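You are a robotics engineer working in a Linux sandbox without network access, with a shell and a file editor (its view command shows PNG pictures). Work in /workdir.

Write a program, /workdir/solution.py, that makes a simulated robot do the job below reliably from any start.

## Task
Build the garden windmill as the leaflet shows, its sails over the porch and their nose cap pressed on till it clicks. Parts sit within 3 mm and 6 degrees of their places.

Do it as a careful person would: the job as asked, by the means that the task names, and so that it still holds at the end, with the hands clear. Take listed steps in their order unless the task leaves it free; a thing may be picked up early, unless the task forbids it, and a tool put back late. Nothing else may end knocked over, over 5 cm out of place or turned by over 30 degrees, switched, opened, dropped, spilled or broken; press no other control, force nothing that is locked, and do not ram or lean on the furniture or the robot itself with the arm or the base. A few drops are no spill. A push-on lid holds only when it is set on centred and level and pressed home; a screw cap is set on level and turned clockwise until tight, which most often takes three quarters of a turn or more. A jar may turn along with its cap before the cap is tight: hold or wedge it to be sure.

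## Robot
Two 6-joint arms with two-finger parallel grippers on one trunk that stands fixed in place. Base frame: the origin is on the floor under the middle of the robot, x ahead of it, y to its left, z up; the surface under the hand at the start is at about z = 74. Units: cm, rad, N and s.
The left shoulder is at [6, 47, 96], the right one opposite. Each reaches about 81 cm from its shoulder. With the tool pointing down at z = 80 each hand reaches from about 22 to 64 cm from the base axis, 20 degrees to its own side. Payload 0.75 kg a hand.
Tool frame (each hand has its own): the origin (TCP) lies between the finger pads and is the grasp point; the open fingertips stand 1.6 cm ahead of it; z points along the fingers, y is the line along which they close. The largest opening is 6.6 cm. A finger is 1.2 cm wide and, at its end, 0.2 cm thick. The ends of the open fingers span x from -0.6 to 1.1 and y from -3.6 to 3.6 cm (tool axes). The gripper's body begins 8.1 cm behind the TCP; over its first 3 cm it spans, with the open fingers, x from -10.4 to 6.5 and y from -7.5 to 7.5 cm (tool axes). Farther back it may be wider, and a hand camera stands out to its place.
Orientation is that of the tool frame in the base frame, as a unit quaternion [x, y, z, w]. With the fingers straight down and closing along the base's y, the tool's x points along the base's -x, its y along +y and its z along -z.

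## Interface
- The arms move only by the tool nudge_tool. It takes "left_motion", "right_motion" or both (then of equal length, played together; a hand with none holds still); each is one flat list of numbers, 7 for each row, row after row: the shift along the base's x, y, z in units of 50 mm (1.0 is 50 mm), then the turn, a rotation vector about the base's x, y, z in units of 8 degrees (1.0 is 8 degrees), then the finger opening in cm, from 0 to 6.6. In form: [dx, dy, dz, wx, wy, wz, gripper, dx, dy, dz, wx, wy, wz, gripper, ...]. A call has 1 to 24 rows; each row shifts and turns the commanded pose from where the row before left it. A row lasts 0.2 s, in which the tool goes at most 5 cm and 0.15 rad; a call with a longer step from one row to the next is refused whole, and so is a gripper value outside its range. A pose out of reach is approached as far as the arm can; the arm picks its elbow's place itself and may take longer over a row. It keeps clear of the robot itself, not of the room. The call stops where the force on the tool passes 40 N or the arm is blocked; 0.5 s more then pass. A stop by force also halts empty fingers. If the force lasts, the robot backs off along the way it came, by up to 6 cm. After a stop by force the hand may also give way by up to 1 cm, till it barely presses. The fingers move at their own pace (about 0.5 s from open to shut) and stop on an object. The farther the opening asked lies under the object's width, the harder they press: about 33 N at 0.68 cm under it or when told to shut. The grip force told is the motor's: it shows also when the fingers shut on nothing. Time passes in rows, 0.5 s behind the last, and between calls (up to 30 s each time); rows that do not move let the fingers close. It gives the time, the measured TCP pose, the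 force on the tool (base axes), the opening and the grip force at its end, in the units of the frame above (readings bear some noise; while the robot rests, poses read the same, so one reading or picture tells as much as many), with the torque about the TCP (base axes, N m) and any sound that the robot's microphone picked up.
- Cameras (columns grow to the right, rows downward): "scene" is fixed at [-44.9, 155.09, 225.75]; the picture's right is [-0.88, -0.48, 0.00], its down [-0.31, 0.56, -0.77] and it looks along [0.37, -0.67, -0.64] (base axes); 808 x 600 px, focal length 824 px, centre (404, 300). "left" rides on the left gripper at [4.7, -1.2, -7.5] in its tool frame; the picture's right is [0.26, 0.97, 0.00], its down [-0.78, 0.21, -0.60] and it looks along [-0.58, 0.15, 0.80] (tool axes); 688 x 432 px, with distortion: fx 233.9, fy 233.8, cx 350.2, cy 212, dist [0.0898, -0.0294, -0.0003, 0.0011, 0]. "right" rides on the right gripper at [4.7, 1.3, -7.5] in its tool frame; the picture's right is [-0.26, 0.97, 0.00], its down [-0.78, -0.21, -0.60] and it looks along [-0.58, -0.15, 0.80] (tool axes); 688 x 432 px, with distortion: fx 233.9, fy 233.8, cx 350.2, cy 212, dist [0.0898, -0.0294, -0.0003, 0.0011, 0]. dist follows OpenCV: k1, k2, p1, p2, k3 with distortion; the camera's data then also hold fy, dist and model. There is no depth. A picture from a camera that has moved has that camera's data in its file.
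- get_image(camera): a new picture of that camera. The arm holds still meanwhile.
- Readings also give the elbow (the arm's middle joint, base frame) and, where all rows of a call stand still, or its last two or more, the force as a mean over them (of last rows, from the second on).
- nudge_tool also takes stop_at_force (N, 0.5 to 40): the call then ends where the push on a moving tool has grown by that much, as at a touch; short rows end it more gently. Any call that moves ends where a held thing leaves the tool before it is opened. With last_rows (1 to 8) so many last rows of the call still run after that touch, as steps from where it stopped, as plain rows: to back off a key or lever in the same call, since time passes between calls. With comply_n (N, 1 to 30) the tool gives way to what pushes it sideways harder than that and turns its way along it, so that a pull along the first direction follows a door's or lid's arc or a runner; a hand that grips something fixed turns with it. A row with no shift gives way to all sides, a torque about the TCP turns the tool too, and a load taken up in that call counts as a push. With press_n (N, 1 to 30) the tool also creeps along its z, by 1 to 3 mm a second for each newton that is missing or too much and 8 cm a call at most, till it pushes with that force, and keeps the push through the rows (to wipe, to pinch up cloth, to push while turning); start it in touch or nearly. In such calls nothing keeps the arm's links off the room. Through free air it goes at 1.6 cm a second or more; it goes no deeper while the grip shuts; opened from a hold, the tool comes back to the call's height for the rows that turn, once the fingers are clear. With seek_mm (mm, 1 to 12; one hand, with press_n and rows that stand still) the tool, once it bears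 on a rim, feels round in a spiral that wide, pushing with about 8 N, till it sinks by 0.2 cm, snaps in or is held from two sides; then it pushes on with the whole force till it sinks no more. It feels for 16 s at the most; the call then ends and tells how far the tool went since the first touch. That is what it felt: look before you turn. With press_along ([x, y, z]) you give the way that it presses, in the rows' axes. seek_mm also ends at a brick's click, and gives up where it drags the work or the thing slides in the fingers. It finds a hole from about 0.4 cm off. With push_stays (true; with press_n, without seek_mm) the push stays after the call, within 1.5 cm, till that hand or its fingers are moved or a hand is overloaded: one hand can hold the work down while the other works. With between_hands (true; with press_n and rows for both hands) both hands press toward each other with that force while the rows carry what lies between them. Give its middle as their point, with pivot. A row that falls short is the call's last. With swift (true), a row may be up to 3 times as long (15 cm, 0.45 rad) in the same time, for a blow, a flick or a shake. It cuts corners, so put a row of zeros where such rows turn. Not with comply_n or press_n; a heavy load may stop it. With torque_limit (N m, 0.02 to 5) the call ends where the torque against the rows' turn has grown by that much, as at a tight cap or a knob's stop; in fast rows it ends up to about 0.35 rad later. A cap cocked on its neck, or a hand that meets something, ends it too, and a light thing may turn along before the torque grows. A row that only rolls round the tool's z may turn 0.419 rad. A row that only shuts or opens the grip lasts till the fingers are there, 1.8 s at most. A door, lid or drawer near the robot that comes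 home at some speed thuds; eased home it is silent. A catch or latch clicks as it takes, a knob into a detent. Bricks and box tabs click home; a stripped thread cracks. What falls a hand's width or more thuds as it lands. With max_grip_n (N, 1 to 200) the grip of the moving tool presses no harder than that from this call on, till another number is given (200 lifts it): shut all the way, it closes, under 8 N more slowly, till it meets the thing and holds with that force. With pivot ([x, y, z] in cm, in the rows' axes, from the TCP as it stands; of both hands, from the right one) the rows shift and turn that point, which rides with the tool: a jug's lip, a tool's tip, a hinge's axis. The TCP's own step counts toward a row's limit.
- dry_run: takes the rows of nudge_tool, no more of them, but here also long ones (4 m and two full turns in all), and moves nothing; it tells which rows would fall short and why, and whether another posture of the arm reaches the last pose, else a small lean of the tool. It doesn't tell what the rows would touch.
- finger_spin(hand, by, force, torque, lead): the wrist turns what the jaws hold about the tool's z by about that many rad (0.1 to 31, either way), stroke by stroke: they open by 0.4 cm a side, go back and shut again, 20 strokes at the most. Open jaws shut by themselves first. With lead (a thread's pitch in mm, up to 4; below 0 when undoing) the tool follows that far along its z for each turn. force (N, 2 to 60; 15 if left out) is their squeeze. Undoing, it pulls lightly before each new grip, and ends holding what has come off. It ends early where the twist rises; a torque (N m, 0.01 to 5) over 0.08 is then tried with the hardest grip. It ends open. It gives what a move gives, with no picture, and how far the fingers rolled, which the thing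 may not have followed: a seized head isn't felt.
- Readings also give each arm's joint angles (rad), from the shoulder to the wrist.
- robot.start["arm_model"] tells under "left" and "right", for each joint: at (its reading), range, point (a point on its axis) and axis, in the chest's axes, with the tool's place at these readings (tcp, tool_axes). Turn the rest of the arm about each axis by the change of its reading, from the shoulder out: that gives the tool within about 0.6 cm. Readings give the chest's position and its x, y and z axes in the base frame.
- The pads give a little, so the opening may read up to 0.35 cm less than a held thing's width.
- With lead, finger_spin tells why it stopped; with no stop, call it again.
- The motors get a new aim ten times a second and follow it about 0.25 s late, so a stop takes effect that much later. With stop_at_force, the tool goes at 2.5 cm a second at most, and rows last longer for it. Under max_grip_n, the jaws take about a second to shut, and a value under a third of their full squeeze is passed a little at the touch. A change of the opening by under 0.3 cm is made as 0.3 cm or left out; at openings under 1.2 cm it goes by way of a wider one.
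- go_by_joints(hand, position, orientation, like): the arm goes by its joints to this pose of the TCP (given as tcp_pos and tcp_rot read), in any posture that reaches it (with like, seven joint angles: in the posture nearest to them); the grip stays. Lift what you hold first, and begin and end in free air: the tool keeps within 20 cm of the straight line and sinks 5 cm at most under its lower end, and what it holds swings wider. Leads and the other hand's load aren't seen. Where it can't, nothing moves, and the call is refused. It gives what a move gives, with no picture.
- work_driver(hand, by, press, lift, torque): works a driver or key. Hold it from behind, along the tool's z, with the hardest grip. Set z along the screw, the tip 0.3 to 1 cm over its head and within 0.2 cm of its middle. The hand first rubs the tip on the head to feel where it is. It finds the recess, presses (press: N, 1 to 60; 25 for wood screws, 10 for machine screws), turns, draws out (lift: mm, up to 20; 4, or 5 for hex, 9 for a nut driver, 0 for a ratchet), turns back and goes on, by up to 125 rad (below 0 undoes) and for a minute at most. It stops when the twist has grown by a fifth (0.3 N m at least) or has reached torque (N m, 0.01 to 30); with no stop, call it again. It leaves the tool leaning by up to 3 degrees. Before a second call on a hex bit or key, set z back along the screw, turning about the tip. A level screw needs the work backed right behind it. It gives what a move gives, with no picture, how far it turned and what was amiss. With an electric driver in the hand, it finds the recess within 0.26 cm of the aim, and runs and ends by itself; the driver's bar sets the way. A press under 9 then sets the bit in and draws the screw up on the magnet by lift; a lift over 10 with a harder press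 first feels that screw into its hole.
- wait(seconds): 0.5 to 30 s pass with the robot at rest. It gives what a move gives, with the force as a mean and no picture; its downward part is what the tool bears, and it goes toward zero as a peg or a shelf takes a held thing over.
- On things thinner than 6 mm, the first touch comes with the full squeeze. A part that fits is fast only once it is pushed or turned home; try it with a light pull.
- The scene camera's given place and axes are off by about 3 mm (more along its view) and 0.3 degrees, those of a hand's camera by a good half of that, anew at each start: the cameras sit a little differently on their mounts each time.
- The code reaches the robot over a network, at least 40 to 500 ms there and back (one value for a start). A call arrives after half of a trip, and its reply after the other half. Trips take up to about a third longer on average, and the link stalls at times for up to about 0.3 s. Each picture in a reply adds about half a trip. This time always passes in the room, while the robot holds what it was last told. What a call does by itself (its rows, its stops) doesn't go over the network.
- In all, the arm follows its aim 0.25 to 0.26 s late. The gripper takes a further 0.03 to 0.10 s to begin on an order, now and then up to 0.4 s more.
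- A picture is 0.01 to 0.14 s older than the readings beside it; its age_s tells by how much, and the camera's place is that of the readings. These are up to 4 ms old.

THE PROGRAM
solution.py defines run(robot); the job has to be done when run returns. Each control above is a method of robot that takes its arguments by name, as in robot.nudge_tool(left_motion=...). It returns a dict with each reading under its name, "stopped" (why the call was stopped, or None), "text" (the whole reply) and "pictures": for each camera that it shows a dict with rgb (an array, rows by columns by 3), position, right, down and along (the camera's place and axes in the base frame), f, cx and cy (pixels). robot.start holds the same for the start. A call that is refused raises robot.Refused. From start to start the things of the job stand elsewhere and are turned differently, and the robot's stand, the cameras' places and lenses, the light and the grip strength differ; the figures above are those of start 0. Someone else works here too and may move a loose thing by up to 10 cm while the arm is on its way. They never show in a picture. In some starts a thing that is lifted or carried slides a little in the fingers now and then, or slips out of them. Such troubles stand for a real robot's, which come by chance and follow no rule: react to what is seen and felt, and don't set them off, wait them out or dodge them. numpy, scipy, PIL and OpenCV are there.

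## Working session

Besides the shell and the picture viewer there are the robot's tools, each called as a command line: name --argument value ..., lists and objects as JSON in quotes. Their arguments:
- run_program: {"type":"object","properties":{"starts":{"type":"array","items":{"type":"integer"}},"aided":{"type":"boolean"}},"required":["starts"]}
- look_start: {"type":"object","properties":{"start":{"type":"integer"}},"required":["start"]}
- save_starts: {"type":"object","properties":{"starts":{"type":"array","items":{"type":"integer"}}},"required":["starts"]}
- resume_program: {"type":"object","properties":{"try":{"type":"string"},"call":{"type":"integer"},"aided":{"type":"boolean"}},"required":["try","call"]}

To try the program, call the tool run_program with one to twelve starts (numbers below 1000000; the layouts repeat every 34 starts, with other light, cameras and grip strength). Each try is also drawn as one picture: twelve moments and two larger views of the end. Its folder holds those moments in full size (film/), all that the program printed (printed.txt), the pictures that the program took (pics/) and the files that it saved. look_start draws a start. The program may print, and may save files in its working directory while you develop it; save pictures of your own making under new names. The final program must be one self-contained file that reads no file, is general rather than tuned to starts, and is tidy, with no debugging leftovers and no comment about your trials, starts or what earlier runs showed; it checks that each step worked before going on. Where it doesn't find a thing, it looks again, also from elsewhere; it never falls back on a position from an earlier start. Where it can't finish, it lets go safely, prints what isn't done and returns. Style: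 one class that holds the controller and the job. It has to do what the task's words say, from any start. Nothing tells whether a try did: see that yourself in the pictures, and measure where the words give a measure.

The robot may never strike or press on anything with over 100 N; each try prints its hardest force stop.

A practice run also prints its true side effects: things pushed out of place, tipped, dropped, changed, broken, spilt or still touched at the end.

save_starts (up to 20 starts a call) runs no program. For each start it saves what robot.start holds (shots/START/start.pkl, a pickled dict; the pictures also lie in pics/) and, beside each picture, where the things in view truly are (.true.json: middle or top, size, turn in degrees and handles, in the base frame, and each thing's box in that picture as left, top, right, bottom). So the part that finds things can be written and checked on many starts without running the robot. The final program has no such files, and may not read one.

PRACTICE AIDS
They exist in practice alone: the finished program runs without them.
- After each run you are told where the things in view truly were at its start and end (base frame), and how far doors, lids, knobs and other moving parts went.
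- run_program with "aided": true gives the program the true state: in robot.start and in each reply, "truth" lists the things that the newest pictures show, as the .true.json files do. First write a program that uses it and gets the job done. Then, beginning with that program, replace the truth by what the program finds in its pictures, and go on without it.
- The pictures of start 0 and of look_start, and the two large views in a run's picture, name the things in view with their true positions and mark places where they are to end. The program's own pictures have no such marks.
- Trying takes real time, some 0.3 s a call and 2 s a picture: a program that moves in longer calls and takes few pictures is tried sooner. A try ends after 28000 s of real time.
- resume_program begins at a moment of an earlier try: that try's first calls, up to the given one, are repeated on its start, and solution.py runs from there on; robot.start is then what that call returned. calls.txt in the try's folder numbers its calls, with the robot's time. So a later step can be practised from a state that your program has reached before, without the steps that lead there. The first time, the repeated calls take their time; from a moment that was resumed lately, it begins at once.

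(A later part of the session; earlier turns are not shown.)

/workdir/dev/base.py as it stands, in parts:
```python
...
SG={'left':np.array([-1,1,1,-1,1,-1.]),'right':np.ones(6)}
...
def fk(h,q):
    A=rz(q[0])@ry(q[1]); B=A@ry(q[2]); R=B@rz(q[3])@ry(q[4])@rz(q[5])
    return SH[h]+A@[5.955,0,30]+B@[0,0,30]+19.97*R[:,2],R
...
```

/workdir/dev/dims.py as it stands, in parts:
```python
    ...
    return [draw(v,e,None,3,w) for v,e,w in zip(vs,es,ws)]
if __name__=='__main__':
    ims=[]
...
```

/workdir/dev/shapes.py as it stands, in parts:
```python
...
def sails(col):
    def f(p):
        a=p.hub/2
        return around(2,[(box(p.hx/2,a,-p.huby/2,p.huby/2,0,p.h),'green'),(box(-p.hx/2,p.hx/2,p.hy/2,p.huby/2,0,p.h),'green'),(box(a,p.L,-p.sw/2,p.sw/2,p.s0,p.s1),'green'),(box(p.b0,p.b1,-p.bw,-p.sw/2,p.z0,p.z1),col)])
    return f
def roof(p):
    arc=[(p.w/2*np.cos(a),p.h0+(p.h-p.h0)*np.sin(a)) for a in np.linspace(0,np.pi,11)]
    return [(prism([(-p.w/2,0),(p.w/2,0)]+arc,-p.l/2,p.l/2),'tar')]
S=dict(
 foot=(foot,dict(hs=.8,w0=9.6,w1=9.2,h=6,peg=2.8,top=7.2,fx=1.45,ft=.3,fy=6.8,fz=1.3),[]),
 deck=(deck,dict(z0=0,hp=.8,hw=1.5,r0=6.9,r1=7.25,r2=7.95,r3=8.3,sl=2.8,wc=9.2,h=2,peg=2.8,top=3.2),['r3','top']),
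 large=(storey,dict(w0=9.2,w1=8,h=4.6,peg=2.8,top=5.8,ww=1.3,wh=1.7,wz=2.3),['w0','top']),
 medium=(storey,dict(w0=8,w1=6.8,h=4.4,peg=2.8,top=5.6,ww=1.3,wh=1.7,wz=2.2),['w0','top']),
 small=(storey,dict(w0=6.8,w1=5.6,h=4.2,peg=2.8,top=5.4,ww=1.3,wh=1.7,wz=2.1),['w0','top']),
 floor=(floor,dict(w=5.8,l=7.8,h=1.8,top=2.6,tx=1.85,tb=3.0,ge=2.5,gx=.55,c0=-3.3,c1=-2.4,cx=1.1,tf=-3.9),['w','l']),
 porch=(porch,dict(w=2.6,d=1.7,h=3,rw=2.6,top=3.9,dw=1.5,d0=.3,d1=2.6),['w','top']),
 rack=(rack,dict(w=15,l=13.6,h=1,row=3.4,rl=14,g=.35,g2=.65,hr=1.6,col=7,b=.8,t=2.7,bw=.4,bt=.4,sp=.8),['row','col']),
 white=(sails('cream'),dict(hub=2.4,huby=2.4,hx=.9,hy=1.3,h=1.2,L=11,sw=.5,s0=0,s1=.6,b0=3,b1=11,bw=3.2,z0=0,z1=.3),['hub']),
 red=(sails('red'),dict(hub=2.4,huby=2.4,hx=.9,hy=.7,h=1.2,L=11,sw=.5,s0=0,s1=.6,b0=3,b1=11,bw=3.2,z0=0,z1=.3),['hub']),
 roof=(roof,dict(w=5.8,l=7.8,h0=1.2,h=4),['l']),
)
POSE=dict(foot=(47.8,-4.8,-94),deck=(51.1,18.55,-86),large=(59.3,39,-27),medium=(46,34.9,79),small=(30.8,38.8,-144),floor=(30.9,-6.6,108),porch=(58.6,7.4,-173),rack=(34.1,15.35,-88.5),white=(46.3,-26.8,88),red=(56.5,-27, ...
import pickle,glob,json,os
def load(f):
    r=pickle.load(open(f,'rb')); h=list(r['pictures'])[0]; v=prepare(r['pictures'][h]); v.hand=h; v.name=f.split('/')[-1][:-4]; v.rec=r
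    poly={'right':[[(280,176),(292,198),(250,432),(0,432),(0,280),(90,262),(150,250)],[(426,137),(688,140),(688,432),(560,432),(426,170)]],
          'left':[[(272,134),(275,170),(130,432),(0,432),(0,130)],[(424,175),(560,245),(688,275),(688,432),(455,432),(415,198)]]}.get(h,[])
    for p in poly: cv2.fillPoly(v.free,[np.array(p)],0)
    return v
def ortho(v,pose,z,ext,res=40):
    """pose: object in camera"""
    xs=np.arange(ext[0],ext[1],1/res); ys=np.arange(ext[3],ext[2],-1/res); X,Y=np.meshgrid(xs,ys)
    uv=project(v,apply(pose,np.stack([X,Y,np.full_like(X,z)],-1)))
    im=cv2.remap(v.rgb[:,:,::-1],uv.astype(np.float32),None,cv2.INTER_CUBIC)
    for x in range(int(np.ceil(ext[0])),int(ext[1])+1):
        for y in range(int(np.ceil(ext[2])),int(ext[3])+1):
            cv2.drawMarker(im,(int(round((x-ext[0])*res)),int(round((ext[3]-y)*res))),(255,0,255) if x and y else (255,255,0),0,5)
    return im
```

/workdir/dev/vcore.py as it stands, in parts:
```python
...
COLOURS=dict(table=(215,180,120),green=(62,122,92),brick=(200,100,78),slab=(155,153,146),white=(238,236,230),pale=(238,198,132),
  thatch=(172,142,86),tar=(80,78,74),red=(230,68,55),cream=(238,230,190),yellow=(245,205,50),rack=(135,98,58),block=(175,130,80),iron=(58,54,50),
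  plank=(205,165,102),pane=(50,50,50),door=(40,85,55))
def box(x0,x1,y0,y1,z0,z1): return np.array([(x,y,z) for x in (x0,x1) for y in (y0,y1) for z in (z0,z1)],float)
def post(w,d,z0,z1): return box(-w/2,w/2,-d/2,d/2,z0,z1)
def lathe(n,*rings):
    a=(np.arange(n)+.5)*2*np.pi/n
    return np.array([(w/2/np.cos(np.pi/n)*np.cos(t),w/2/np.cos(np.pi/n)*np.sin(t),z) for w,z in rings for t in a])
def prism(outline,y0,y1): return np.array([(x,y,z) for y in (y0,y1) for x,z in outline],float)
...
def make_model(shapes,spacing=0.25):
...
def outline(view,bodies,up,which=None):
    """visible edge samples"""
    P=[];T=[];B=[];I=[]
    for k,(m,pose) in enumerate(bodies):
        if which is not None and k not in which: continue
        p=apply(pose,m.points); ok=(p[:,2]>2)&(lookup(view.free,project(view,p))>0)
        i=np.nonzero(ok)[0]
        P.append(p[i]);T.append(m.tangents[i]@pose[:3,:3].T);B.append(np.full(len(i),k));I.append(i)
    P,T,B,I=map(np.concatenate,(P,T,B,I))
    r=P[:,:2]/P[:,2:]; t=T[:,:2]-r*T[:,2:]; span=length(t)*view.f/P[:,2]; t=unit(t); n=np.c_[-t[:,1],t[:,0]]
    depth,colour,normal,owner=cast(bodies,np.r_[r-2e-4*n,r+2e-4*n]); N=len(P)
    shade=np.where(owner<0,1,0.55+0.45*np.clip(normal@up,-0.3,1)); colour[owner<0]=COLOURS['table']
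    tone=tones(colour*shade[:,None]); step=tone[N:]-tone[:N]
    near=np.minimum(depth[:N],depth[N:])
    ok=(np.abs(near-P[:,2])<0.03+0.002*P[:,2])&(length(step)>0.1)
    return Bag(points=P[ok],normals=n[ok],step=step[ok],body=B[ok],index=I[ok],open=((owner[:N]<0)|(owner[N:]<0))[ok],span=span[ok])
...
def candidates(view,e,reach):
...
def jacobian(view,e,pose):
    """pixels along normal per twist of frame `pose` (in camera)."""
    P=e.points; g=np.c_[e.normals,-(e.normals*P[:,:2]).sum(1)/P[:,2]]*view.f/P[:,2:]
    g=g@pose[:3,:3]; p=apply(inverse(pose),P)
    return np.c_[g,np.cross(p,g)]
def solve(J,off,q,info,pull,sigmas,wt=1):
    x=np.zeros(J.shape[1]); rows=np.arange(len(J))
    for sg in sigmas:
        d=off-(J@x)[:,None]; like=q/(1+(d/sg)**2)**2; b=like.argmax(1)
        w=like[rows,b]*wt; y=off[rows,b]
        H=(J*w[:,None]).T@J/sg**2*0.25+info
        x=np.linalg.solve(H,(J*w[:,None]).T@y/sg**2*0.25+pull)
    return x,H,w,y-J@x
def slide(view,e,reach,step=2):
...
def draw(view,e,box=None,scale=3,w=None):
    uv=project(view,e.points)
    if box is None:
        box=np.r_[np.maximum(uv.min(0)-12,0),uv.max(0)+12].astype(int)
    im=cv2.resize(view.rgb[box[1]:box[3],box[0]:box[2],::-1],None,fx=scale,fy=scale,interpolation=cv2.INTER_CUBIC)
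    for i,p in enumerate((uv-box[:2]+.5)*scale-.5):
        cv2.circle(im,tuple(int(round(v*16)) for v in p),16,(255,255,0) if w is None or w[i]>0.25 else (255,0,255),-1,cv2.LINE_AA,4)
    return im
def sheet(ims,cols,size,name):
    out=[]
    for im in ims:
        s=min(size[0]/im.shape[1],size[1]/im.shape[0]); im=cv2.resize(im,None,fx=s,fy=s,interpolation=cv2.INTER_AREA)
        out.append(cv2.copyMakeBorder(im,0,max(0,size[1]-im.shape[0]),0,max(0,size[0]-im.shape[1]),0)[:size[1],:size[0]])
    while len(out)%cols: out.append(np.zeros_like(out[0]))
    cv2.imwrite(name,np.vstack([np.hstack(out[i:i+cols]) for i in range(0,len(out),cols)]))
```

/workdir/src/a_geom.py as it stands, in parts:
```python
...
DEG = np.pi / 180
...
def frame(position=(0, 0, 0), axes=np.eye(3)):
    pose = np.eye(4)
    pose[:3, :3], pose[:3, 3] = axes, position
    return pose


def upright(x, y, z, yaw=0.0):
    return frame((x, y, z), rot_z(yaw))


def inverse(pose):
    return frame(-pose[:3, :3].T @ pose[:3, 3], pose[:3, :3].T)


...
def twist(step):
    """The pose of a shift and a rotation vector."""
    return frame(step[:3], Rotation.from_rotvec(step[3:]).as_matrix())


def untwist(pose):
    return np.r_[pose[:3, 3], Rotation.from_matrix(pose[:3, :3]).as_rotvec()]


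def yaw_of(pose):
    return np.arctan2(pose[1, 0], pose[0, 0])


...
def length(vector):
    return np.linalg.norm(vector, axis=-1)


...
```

View /workdir/tmp/a.png

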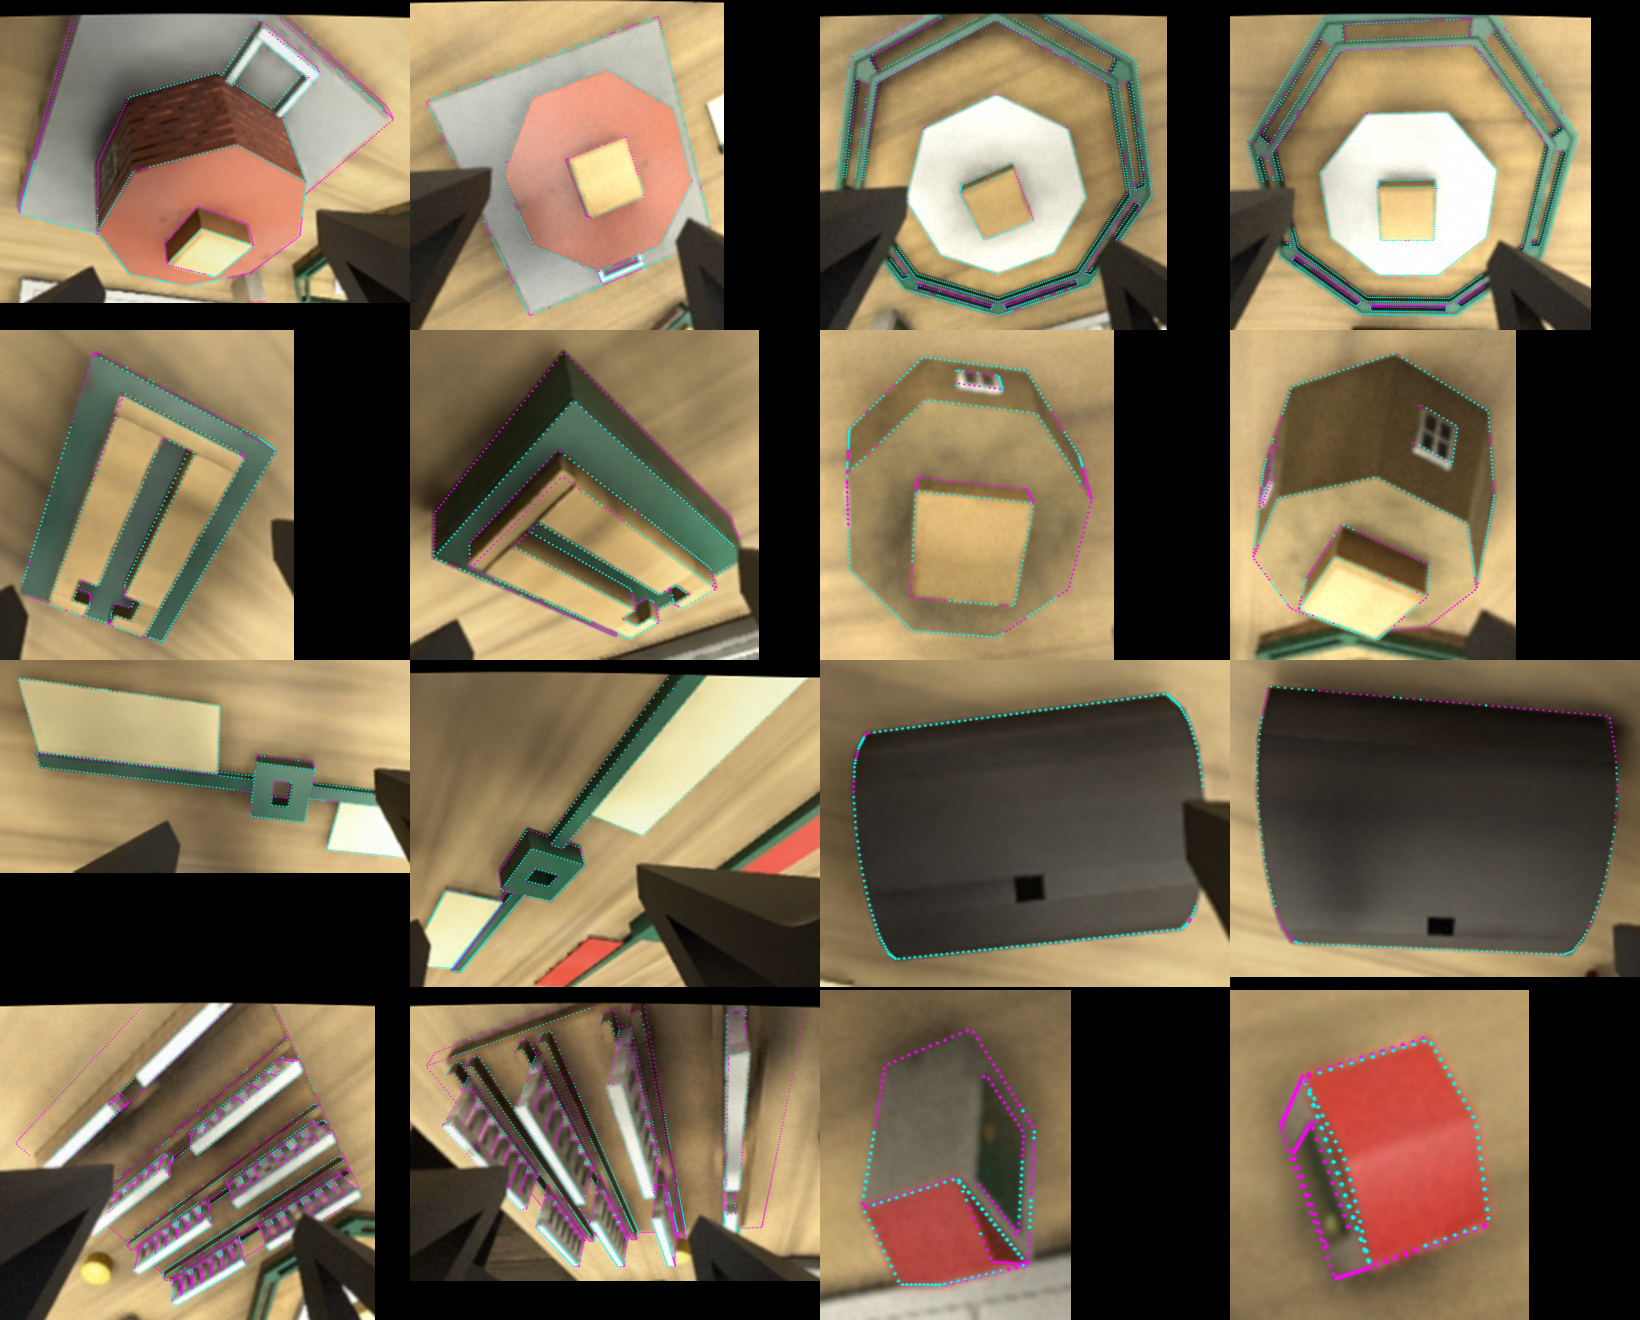

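```bash
cd /workdir/dev; python3 - <<'E'
from shapes import *
def cr(f,b,g=1):
    im=cv2.imread(f'/workdir/runs/{f}.png')[b[1]:b[3],b[0]:b[2]]
    im=(255*(im/255.)**g).astype(np.uint8)
    return cv2.resize(im,None,fx=6,fy=6,interpolation=cv2.INTER_CUBIC)
sheet([cr('005_start0/shaft1',(300,85,410,210),.6),cr('005_start0/shaft2',(360,25,470,200),.6),cr('005_start0/white0',(0,80,130,290),.6),cr('008_start0/shaft4',(300,65,450,180),.6),
cr('008_start0/shaft5',(300,65,420,180),.6),cr('005_start0/fin0',(315,115,385,190),.8),cr('005_start0/nose3',(370,75,440,155),.8),cr('005_start0/rack3',(240,20,380,130),.8),cr('008_start0/roof4',(250,40,370,150),.6),cr('005_start0/floor3',(395,40,460,140),.8)],5,(330,400),'/workdir/tmp/a.png')
E
```

```text
(no output)
```

View /workdir/tmp/a.png

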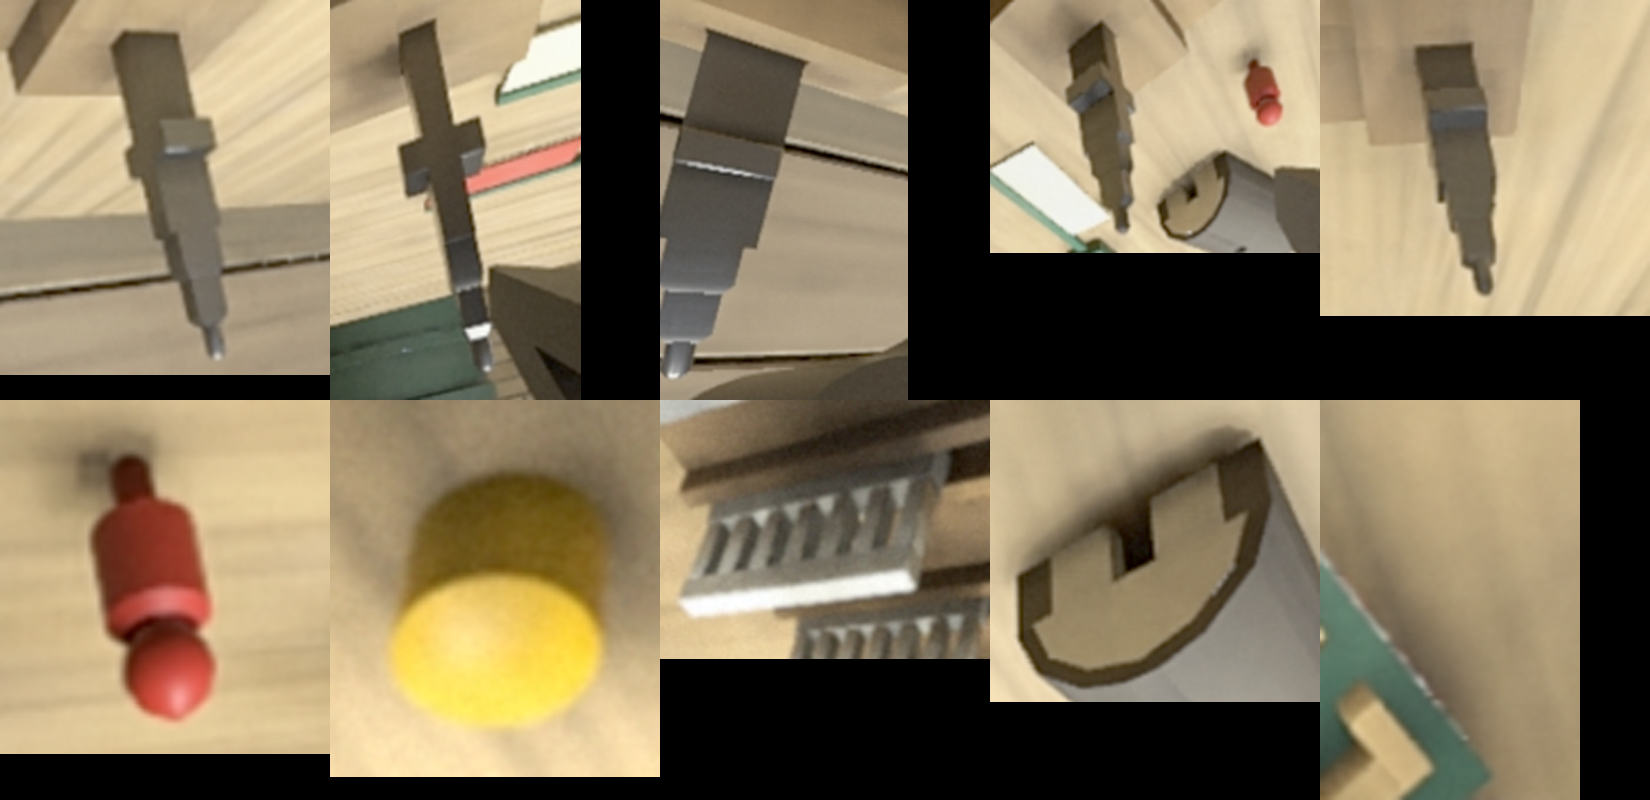

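```bash
cd /workdir/dev; python3 - <<'E'
s=open('vcore.py').read()
s=s.replace("0.55+0.45*np.clip(normal@up,-0.3,1)","0.42+0.58*np.clip(normal@up,-0.2,1)")
open('vcore.py','w').write(s)
s=open('shapes.py').read()
a=s.index('def roof(p)'); b=s.index('import pickle,glob')
s=s[:a]+'''def roof(p):
    arc=[(p.w/2*np.cos(a),p.h0+(p.h-p.h0)*np.sin(a)) for a in np.linspace(0,np.pi,11)]
    arc2=[((p.w/2-p.e)*np.cos(a),p.h0+(p.h-p.h0-p.e)*np.sin(a)) for a in np.linspace(0,np.pi,11)]
    y0,y1=-p.l/2-.03,-p.l/2+.1
    return [(prism([(-p.w/2,0),(p.w/2,0)]+arc,-p.l/2,p.l/2),'tar'),(prism(arc2,y0,y1),'pale'),(box(p.n,p.f,y0,y1,0,p.h0),'pale'),(box(-p.f,-p.n,y0,y1,0,p.h0),'pale'),
       (box(-p.n,p.n,y0-.01,y1,p.h0,p.nh),'hole'),(prism([(-p.hw/2,3),(p.hw/2,3),(-p.hw/2,p.h-.04),(p.hw/2,p.h-.04),(0,p.h+.02)],p.hy-p.hl/2,p.hy+p.hl/2),'hole')]
def shaft(p):
    s=[(post(p.t,1.6,0,p.z1),'iron'),(post(2,1.6,p.c0,p.c1),'iron'),(post(p.t2,p.d2,p.z1,p.z2),'iron'),(post(p.t3,p.d3,p.z2,p.z3),'iron'),(lathe(12,(p.pin,p.z3),(p.pin,10.7),(p.pin/2,10.9)),'iron')]
    return [(v+[0,0,.6],c) for v,c in s]+[(box(-p.bw/2,p.bw/2,p.y0,p.y1,0,p.bh),'block'),(box(-p.bw/2,p.bw/2,p.y2,p.y0,0,p.bl),'block'),(post(p.hw,p.hw,p.bl-.1,p.bl+.01)+[0,p.hy,0],'hole')]
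def fin(p):
    return [(lathe(12,(p.pin,0),(p.pin,p.z0)),'red'),(lathe(16,(p.d,p.z0),(p.d,p.z1),(p.d*.5,p.z2)),'red'),(lathe(12,*[(p.b*np.sin(a),p.zb-p.bh/2*np.cos(a)) for a in (.5,1.05,1.6,2.2,2.85)]),'red')]
def nose(p):
    return [(lathe(20,(p.d,0),(p.d,p.h),(p.d*.65,p.h+(p.top-p.h)*.62),(p.d*.15,p.top)),'yellow')]
COLOURS['hole']=(15,15,15)
S=dict(
 foot=(foot,dict(hs=1.3,w0=9.6,w1=9.6,h=6,peg=3,top=7.2,fx=1.4,ft=.3,fy=6.8,fz=1.8),['top']),
 deck=(deck,dict(z0=0,hp=1.3,hw=1.8,r0=7.1,r1=7.4,r2=8.0,r3=8.3,sl=2.75,wc=9.2,h=2,peg=3,top=3.2),['r3','top']),
 large=(storey,dict(w0=9.2,w1=8,h=4.6,peg=3,top=5.8,ww=1.5,wh=1.8,wz=2.3),['w0','top']),
 medium=(storey,dict(w0=8,w1=6.8,h=4.4,peg=3,top=5.6,ww=1.3,wh=1.8,wz=2.2),['w0','top']),
 small=(storey,dict(w0=6.8,w1=5.6,h=4.2,peg=3,top=5.4,ww=1.2,wh=1.6,wz=2.1),['w0','top']),
 floor=(floor,dict(w=5.8,l=7.7,h=1.8,top=2.6,tx=1.85,tb=3.4,ge=2.95,gx=.5,c0=-2.9,c1=-2.05,cx=1.1,tf=-3.4),['w','top']),
 porch=(porch,dict(w=2.6,d=1.7,h=3.1,rw=2.6,top=3.9,dw=1.5,d0=.5,d1=2.8),['w','top']),
 rack=(rack,dict(w=14,l=12.6,h=1,row=3.4,rl=13.5,g=.3,g2=.7,hr=1.7,col=7,b=1,t=2.7,bw=.4,bt=.35,sp=.82),['row','col']),
 white=(sails('cream'),dict(hub=2.65,huby=2.65,hx=.85,hy=1.25,h=1.0,L=11,sw=.6,s0=0,s1=.45,b0=3.05,b1=11,bw=3.25,z0=0.1,z1=.3),['s0','z0']),
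 red=(sails('red'),dict(hub=2.65,huby=2.65,hx=.9,hy=.65,h=1.0,L=11,sw=.6,s0=0,s1=.45,b0=3.05,b1=11,bw=3.25,z0=0.1,z1=.3),['s0','z0']),
 roof=(roof,dict(w=5.8,l=7.8,h0=1.3,h=4.1,e=.3,n=.5,f=1.9,nh=1.7,hw=.65,hl=.65,hy=0),[]),
 shaft=(shaft,dict(t=.8,z1=7.7,c0=5.1,c1=5.8,t2=.8,d2=1.2,z2=8.9,t3=.6,d3=.8,z3=10,pin=.4,bw=6,y0=-2.5,y1=2.5,y2=-8,bh=3.6,bl=2.4,hw=.7,hy=-5.5),[]),
 fin=(fin,dict(pin=.5,z0=1,d=1.3,z1=2.5,z2=2.8,b=1.1,bh=1.2,zb=3.4),[]),
 nose=(nose,dict(d=2.2,h=1.6,top=2.2),[]),
)
POSE=dict(foot=(47.8,-4.8,-94),deck=(51.1,18.55,-86),large=(59.3,39,-27),medium=(46,34.9,79),small=(30.8,38.8,-144),floor=(30.9,-6.6,108),porch=(58.6,7.4,-173),rack=(34.1,15.35,-88.5),
  white=(46,-26.5,93),red=(55.7,-27.3,96.5),roof=(35.7,-26.4,24.2),shaft=(37.3,-43.5,-79),fin=(31.3,-35.5,0),nose=(34.7,6.2,0))
'''+s[b:]
open('shapes.py','w').write(s)
E
cat > ba.py <<'E'
from shapes import *
import sys
def world(P,poses,sp=0.2): return [(make_model(S[k][0](Bag(**P[k])),sp),upright(poses[k][0],poses[k][1],74,poses[k][2]*DEG)) for k in S]
def incam(W,C): Ci=inverse(C); return [(m,Ci@T) for m,T in W]
def camfit(v,W,C,stages):
    for reach,sig in stages:
        e=outline(v,incam(W,C),C[2,:3])
        if len(e.points)<30: return C
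        if sig is None:
            s,sc=slide(v,e,reach); C=C@twist(np.r_[0,0,0,s[1]/v.f*.85,-s[0]/v.f*.85,0]); continue
        off,q=candidates(v,e,reach); info=np.diag([2,2,2,400,400,400.])
        x,H,w,r=solve(-jacobian(v,e,np.eye(4)),off,q,info,info@untwist(inverse(C)@v.pose),sig,np.minimum(e.span*.2/2,1))
        C=C@twist(x)
    return C
if __name__=='__main__':
    P={k:dict(S[k][1]) for k in S}; poses={k:np.array(POSE[k],float) for k in S}
    files=sorted(f for f in glob.glob('/workdir/runs/008_start0/*.pkl') if 'log' not in f)+[f'/workdir/runs/005_start0/{n}.pkl' for n in 'shaft0 shaft1 shaft2 shaft7 fin0 fin1 white2 white4 floor0 floor1 roof0 roof3'.split()]
    vs=[load(f) for f in files]
    if os.path.exists('/workdir/tmp/ba.pkl') and len(sys.argv)>1:
        _,Cs,P0,poses=pickle.load(open('/workdir/tmp/ba.pkl','rb'))
        for k in P0:
            if k not in sys.argv: P[k].update(P0[k])
    else:
        W=world(P,poses)
        Cs=[camfit(v,W,v.pose,[(16,None),(12,[6,5,4,3]),(8,[3,2,2])]) for v in vs]
    names=[(k,n) for k in S for n in P[k] if n not in S[k][2]]; keys=list(S); nd=len(names); ng=nd+3*len(keys)
    for sg in (3,2,1.5,1,1):
        W=world(P,poses); D={}
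        for (k,n) in names:
            m=W[keys.index(k)][0]; dV=(np.vstack([s for s,c in S[k][0](Bag(**{**P[k],n:P[k][n]+1e-3}))])-m.verts)/1e-3
            D[k,n]=dV[m.ia]+(dV[m.ib]-dV[m.ia])*m.tt[:,None]
        data=[]
        for v,C in zip(vs,Cs):
            B=incam(W,C); e=outline(v,B,C[2,:3]); off,q=candidates(v,e,7); J=np.zeros((len(off),ng+6),np.float32)
            for b,k in enumerate(keys):
                i=e.body==b
                if not i.any(): continue
                j=jacobian(v,e,B[b][1])[i]; J[i,nd+3*b:nd+3*b+3]=j[:,[0,1,5]]
                for c,(kk,n) in enumerate(names):
                    if kk==k: J[i,c]=(j[:,:3]*D[k,n][e.index[i]]).sum(1)
            J[:,ng:]=-jacobian(v,e,np.eye(4))
            data.append((J,off,q,np.minimum(e.span*.2/2.5,1)*(length(e.points)<30)+0.1*np.minimum(e.span*.2/2.5,1),e))
        N=ng+6*len(vs); x=np.zeros(N)
        info=np.r_[[20.]*nd,np.concatenate([[1000,1000,40000] if k in 'foot deck large medium small rack shaft'.split() else [1,1,10] for k in keys]),[2,2,2,400,400,400]*len(vs)]
        pri=np.r_[np.zeros(nd),np.concatenate([untwist(inverse(W[b][1])@upright(*POSE[k][:2],74,POSE[k][2]*DEG))[[0,1,5]] for b,k in enumerate(keys)]),np.concatenate([untwist(inverse(C)@v.pose) for v,C in zip(vs,Cs)])]
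        for it in range(5):
            H=np.diag(info); g=info*pri; ws=[]
            for i,(J,off,q,wt,e) in enumerate(data):
                idx=np.r_[:ng,ng+6*i:ng+6*i+6]; rows=np.arange(len(J))
                like=q/(1+((off-(J@x[idx])[:,None])/sg)**2)**2; b=like.argmax(1); ws.append(like[rows,b]); w=like[rows,b]*wt*.25/sg**2
                H[np.ix_(idx,idx)]+=(J*w[:,None]).T@J; g[idx]+=(J*w[:,None]).T@off[rows,b]
            x=np.linalg.solve(H,g)
        for c,(k,n) in enumerate(names): P[k][n]+=x[c]
        for b,k in enumerate(keys):
            d=x[nd+3*b:][:3]; T=W[b][1]@upright(d[0],d[1],0,d[2]); poses[k]=np.r_[T[:2,3],yaw_of(T)/DEG]
        Cs=[C@twist(x[ng+6*i:][:6]) for i,C in enumerate(Cs)]
    sd=np.sqrt(np.diag(np.linalg.inv(H)))
    for k in keys: print(k,poses[k].round(2),' '.join(f'{n}={P[k][n]:.2f}'+(f'({sd[c]*100:.0f})' if sd[c]>.03 else '') for c,(kk,n) in enumerate(names) if kk==k))
    print(' '.join(f'{v.name}:{(w>.25).mean():.2f}' for v,w in zip(vs,ws) if (w>.25).mean()<.45))
    pickle.dump((files,Cs,P,poses),open('/workdir/tmp/ba.pkl','wb')); pickle.dump(sd[ng:].reshape(-1,6),open('/workdir/tmp/basd.pkl','wb'))
    ims=[]
    for n,k in [('008_start0/shaft5','shaft'),('005_start0/shaft1','shaft'),('005_start0/shaft2','shaft'),('005_start0/fin0','fin'),('008_start0/roof4','roof'),('008_start0/foot2','foot'),('008_start0/nose2','nose'),('008_start0/rack4','rack')]:
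        i=[j for j,f in enumerate(files) if n in f][0]; e=data[i][4]; m=e.body==keys.index(k)
        ims.append(draw(vs[i],Bag(points=e.points[m]),None,5,ws[i][m]))
    sheet(ims,4,(410,400),'/workdir/tmp/a.png')
E
time python3 ba.py
```

```text
foot [ 47.83  -4.82 -93.89] hs=1.21 w0=9.37 w1=9.59 h=5.72 peg=2.82 fx=1.35 ft=0.35 fy=6.74 fz=1.85
deck [ 51.12  18.54 -86.45] z0=-0.00 hp=0.93 hw=1.51 r0=7.11 r1=7.42 r2=8.00 sl=2.73 wc=9.27 h=1.81 peg=2.95
large [ 59.32  39.   -27.18] w1=8.01 h=4.42 peg=3.01 ww=1.37 wh=1.55(4) wz=2.09
medium [46.01 34.94 79.21] w1=6.80 h=4.21 peg=3.01 ww=1.21 wh=1.33(4) wz=1.99
small [  30.75   38.82 -143.9 ] w1=5.59 h=4.04 peg=3.02 ww=1.06(4) wh=1.11(6) wz=1.90(3)
floor [ 30.88  -6.59 108.23] l=7.76 h=1.78 tx=1.85 tb=3.39 ge=2.92 gx=0.49 c0=-2.94 c1=-2.07 cx=1.11 tf=-3.41
porch [  58.57    7.4  -173.84] d=1.77 h=3.21 rw=2.50(4) dw=1.52(5) d0=0.64(8) d1=2.90(12)
rack [ 34.06  15.34 -88.56] w=13.95 l=12.36 h=0.90 rl=13.52 g=0.31 g2=0.67 hr=1.68 b=1.06 t=2.65(4) bw=0.38 bt=0.36 sp=0.82
white [ 46.18 -26.43  93.01] hub=2.78 huby=2.77 hx=0.85 hy=1.27(3) h=1.12 L=11.54 sw=0.63 s1=0.51 b0=3.20 b1=11.52 bw=3.40 z1=0.35
red [ 56.63 -27.48  96.61] hub=2.76 huby=2.77 hx=0.96(5) hy=0.66(5) h=1.10 L=11.55(4) sw=0.62 s1=0.48 b0=3.20 b1=11.48 bw=3.39 z1=0.32
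roof [ 35.92 -26.3   24.24] w=5.79 l=7.86 h0=1.20(5) h=4.06 e=-0.03 n=0.45(4) f=1.86(11) nh=1.70(22) hw=0.71(5) hl=0.67(3) hy=-0.06
shaft [ 37.32 -43.51 -79.36] t=0.79(3) z1=7.58(5) c0=5.00(4) c1=5.71(3) t2=0.74(4) d2=1.18(7) z2=8.65(5) t3=0.55(5) d3=0.87(6) z3=9.98(4) pin=0.46(4) bw=5.98 y0=-2.49 y1=2.49 y2=-7.47 bh=3.17 bl=1.98 hw=0.74(7) hy=-5.47(6)
fin [ 31.68 -35.73  -0.27] pin=0.52(18) z0=1.05(12) d=1.23(4) z1=2.50(12) z2=2.71(22) b=1.19(6) bh=1.11(17) zb=3.09(5)
nose [34.57  6.16  1.  ] d=2.02(9) h=1.55(11) top=2.24(11)
deck5:0.44 large6:0.23 lfoot2:0.38 medium0:0.16 medium5:0.42 nose0:0.09 nose1:0.39 nose2:0.08 porch0:0.43 porch1:0.17 rack2:0.44 rack4:0.41 rack5:0.42 shaft0:0.45 small1:0.38 small5:0.33 white4:0.40 white4:0.35
real	1m15.358s
user	1m27.074s
sys	0m3.070s
```

View /workdir/tmp/a.png

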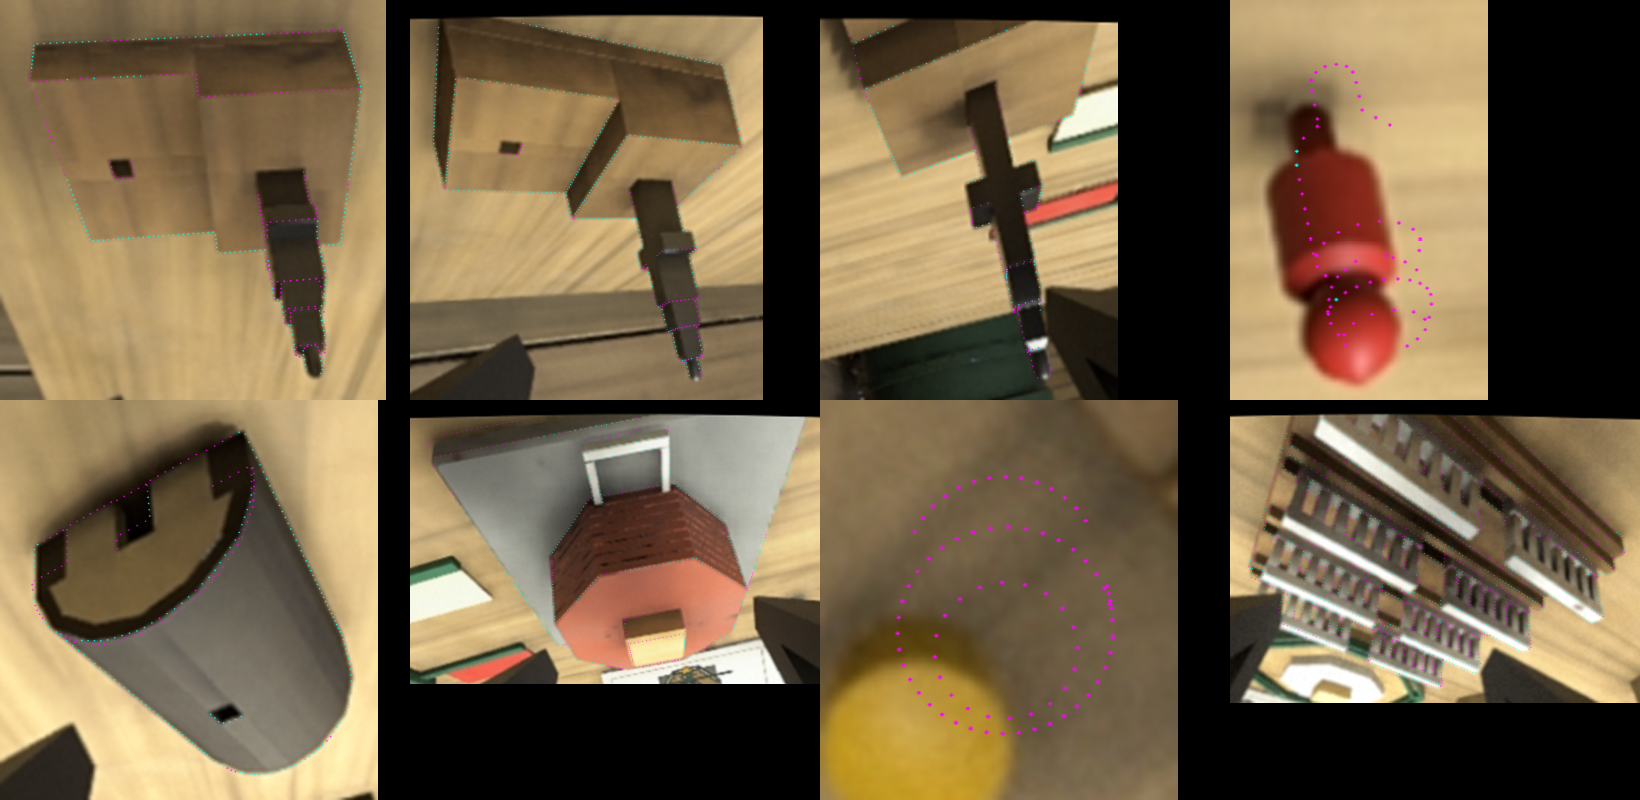

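```bash
cd /workdir/dev; cat > kerr.py <<'E'
from shapes import *
import base
files,Cs,P,poses=pickle.load(open('/workdir/tmp/ba.pkl','rb')); sd=pickle.load(open('/workdir/tmp/basd.pkl','rb'))
bad='large6 medium0 nose0 nose2 porch1 small5'.split()
def F(h,q): p,R=base.fk(h,q); return frame(p,R)
def jac(h,q): return np.array([untwist(inverse(F(h,q))@F(h,q+1e-5*np.eye(6)[j]))/1e-5 for j in range(6)]).T
for h in ('right','left'):
    rows=[]
    for f,C,s in zip(files,Cs,sd):
        r=pickle.load(open(f,'rb')); n=f.split('/')[-1][:-4]
        if h not in r['pictures'] or n in bad: continue
        pic=r['pictures'][h]; V=frame(pic['position'],Rotation.from_matrix(np.array([pic['right'],pic['down'],pic['along']]).T).as_matrix())
        T=frame(r['read'][h+'_tcp_pos'],Rotation.from_quat(r['read'][h+'_tcp_rot']).as_matrix()); q=np.delete(r['read'][h+'_joint angles'],2)*base.SG[h]
        M=inverse(T)@V; e=untwist(inverse(T)@C@inverse(M))
        rows.append((n,q,e,M,s,T))
    print(h,'mount',np.mean([untwist(r[3]) for r in rows],0).round(4).tolist(),np.std([untwist(r[3]) for r in rows],0))
    for n,q,e,M,s,T in rows[:26]:
        print('%-8s'%n,' '.join('%5.2f'%x for x in q),'| tool',' '.join('%5.1f'%x for x in np.r_[e[:3]*10,e[3:]/DEG]),'| dq',' '.join('%5.0f'%x for x in np.linalg.solve(jac(h,q),e)*1000))
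    pickle.dump(rows,open(f'/workdir/tmp/kerr_{h}.pkl','wb'))
E
python3 kerr.py
```

```text
right mount [4.6609, 1.2449, -7.4025, -0.4472, -0.5835, 1.7606] [0.037 0.026 0.044 0.002 0.001 0.001]
floor0    1.02  0.61  1.52  0.00  1.00 -0.00 | tool   1.9   1.3  -3.6  -0.9  -0.5   1.2 | dq    -4   -17    18    19   -10     6
floor1    1.02  0.83  1.14 -0.00  1.43  1.40 | tool   5.0   0.3  -3.2  -0.5   0.7   1.0 | dq     4    -9     5    15    -2    18
floor2    1.02  0.82  1.15  0.00  1.42  2.88 | tool   4.0  -2.6  -4.0   0.9   0.6   0.9 | dq    -0     6   -24    18    13    13
floor3    1.02  0.84  1.14  0.00  1.43 -1.40 | tool   0.7  -0.5  -3.7   0.2  -1.2   0.9 | dq    -9    -6    -2    17     1     5
floor4    0.76  0.61  1.68  0.67  0.93 -1.91 | tool   1.2  -1.2  -3.2   0.5  -0.7   1.3 | dq   -11    -4     4    16     1     3
floor5    1.28  0.60  1.68 -0.67  0.92  1.92 | tool   4.8   0.5  -4.3  -0.3   0.9   1.5 | dq     8    -8     4    21    -3    18
foot0     0.80  0.46  1.71 -0.02  0.45  0.02 | tool   2.0   0.2  -3.0  -0.5  -0.4   1.6 | dq    -3   -14    21    21   -15     6
foot1     0.80  0.70  1.15 -0.00  1.13  0.00 | tool   2.5   0.8  -3.1  -0.7  -0.5   1.3 | dq    -3   -21    30    14   -18    13
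foot2     1.04  0.59  1.53 -0.72  0.78  1.41 | tool   3.6   0.2  -3.4  -0.7   0.3   1.5 | dq     4   -14    20     6   -13    29
foot3     0.55  0.57  1.57  0.74  0.76 -1.42 | tool   2.1  -0.9  -3.1   0.3  -0.6   1.4 | dq    -9    -9    17    21    -7    -2
foot4     0.82  0.52  1.54 -0.03  0.65  1.10 | tool   3.3   0.6  -3.3  -0.7   0.2   1.5 | dq     3   -14    18    11   -12    21
foot5     0.76  0.51  1.58  0.01  0.63 -1.08 | tool   1.7  -0.7  -3.3   0.1  -0.7   1.4 | dq    -8   -12    13    22    -8    -1
foot6     0.79  0.57  1.42 -0.00  0.72  2.89 | tool   3.3  -1.1  -3.1   0.5   0.5   1.5 | dq    -1    -5    -4    17     2    12
red0      0.41  0.75  1.23 -0.00  1.17  0.00 | tool   2.7  -0.1  -1.6  -0.7  -0.2   1.1 | dq    -5   -15    22    14   -11     8
red4      0.13  0.75  1.40  0.61  1.06 -1.81 | tool   3.5  -1.3  -2.3   0.3  -0.5   1.1 | dq   -11     1     1    10     1     4
red5      0.68  0.75  1.37 -0.61  1.06  1.80 | tool   4.8  -0.9  -1.7  -0.2   0.6   1.2 | dq     6    -5    10    10    -6    24
red6      0.41  0.48  1.86 -0.02  0.38  0.03 | tool   2.8  -0.9  -2.2  -0.5  -0.4   1.5 | dq    -6   -12    21    27   -16    -5
roof0     0.58  0.24  2.10  0.00  0.81 -0.00 | tool   2.6   0.8  -2.0  -0.6  -0.3   1.2 | dq    -4   -14    14    14    -5     7
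roof1     0.59  0.43  1.81  0.01  1.15  1.40 | tool   4.3  -0.1  -1.9  -0.4   0.5   1.0 | dq     5    -8     5    13    -2    18
roof2     0.59  0.44  1.81 -0.00  1.16  2.88 | tool   3.4  -2.0  -1.7   0.6   0.3   1.1 | dq     2     5   -12    12     5    16
roof3     0.58  0.42  1.82  0.00  1.15 -1.41 | tool   1.3  -0.4  -1.7   0.2  -0.9   1.0 | dq   -11    -5     1    14    -2     1
roof4     0.21  0.29  2.19  0.74  0.83 -2.16 | tool   3.6  -1.3  -2.3   0.4  -0.5   1.1 | dq   -17     2    -1     8     5    -3
roof5     0.97  0.29  2.20 -0.75  0.83  2.16 | tool   5.1  -0.8  -2.5  -0.2   0.7   1.2 | dq    11    -5     5    15    -4    22
roof6     0.58  0.65  1.52  0.00  1.49  2.93 | tool   3.2  -2.0  -1.8   0.7   0.2   0.7 | dq     0     8   -17    13     8    11
shaft0    0.12 -0.07  2.14  0.00  1.08  0.01 | tool   2.0  -0.9  -1.1  -0.7  -0.2   1.1 | dq   -11   -10     7    13    -1     2
shaft1    0.14  0.20  1.82  0.01  1.38  1.42 | tool   2.7  -0.6  -1.7  -0.4   0.6   0.9 | dq     1    -8     3    11    -1    15
left mount [4.6162, -1.412, -7.3055, -0.5433, -0.4193, 1.2662] [0.026 0.029 0.03  0.001 0.001 0.001]
deck0    -0.57  0.68  1.24  0.00  1.22 -0.01 | tool   1.2   2.8  -3.5  -2.7   1.2   0.9 | dq   -12     6   -23    49    38   -14
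deck4    -0.87  0.72  1.34  0.58  1.12 -1.80 | tool  -2.2  -2.5  -5.8  -0.5  -2.8   1.1 | dq   -19    10   -23    44    40   -10
deck5    -0.26  0.69  1.40 -0.59  1.11  1.81 | tool   2.0  -1.7   0.7   2.2   2.0   1.0 | dq    -9    15   -36    52    42   -23
deck6    -0.57  0.39  1.91  0.02  0.41 -0.03 | tool   1.6  -1.2  -1.3  -1.0   1.2   2.5 | dq   -11    -0   -10    53    32   -16
deck7    -0.54  0.81  1.01  0.00  1.32  2.81 | tool   2.5   0.8  -3.1   3.1  -0.6   0.7 | dq   -17    32   -71    49    67   -18
large0   -0.15  0.76  1.14 -0.00  1.25 -0.01 | tool   0.7   1.2  -3.9  -2.6   1.7   0.9 | dq   -15    15   -42    48    57   -15
large4   -0.41  0.73  1.31  0.59  1.12 -1.75 | tool  -1.2  -2.4  -7.2  -0.5  -2.7   0.9 | dq   -21     7   -21    43    40   -14
large5    0.11  0.72  1.35 -0.59  1.10  1.76 | tool   0.3  -2.5   0.5   1.9   2.2   1.1 | dq   -12     9   -30    54    37   -26
lfoot0   -0.90  0.67  1.34  0.01  0.61 -0.01 | tool   2.7   0.1  -0.8  -1.1   1.3   2.2 | dq    -7     1    -9    39    30     1
lfoot2   -0.68  0.80  1.15 -0.62  0.90  1.23 | tool   3.5  -2.0   1.8   1.2   2.4   1.6 | dq    -5    16   -35    52    47   -18
lfoot3   -1.11  0.82  1.10  0.61  0.92 -1.23 | tool  -1.8   0.2  -4.2  -1.7  -1.5   1.5 | dq   -14     4   -12    44    34    -7
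lfoot4   -0.87  0.73  1.16 -0.02  0.81  1.09 | tool   1.6   0.2  -1.2   0.3   2.1   1.8 | dq    -8     8   -24    46    38    -8
lfoot5   -0.92  0.76  1.09  0.02  0.85 -1.10 | tool   1.8   1.9  -1.2  -2.1  -0.9   1.7 | dq   -13     4   -15    48    36   -14
lfoot6   -0.87  0.83  0.94 -0.01  0.94  2.91 | tool   0.5   1.6  -0.5   2.3  -1.0   1.6 | dq   -15    22   -53    51    57   -17
medium1  -0.28  0.60  1.46 -0.00  1.35  1.41 | tool   2.8   1.8  -5.5   0.8   3.2   0.4 | dq   -16    16   -43    50    51   -19
medium2  -0.28  0.62  1.42  0.00  1.36  2.88 | tool   2.1  -0.1  -4.7   3.2  -0.8   0.4 | dq   -19    22   -50    46    55   -21
medium3  -0.31  0.61  1.44 -0.00  1.35 -1.42 | tool  -0.5   2.2  -5.4  -1.5  -2.4   0.6 | dq   -17     2   -21    42    38   -14
medium4  -0.63  0.42  1.91  0.67  0.93 -2.00 | tool  -2.4  -3.8  -6.2   0.1  -2.7   1.6 | dq   -23     4   -16    42    39   -12
medium5   0.04  0.41  1.93 -0.68  0.92  2.00 | tool  -0.6  -2.9   0.0   2.4   1.5   1.4 | dq   -13     7   -26    57    36   -30
nose1    -0.69  0.56  1.82 -0.92  0.72  1.84 | tool   1.3  -3.6   0.5   2.1   1.4   1.8 | dq    -3     7   -21    62    36   -25
porch0   -0.65  0.86  1.17  0.00  0.60 -0.00 | tool   2.2  -1.6  -0.3  -1.6   0.9   1.9 | dq   -14     1    -4    63    18   -31
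porch2   -0.81  0.96  0.99  0.61  0.86 -1.18 | tool  -1.4  -1.1  -3.7  -1.8  -1.3   1.5 | dq   -15     9   -22    42    40    -7
porch3   -0.52  0.89  1.13 -0.57  0.70  1.01 | tool   2.5  -3.7   2.2   0.5   2.3   1.9 | dq    -9    11   -26    60    38   -26
porch4   -0.65  0.81  1.29 -0.01  0.42  2.89 | tool  -0.7   5.6   0.1   1.3  -1.1   2.5 | dq   -17     9   -31    66    47   -32
rack0    -0.86  0.39  1.79  0.00  0.95 -0.01 | tool   0.8   4.6  -3.4  -2.3   1.3   1.5 | dq    -8     3   -20    48    39    -9
rack1    -0.83  0.62  1.42  0.00  1.36  1.41 | tool   5.3   2.6  -4.3   1.0   2.9   0.5 | dq    -8    19   -45    46    50    -8
```

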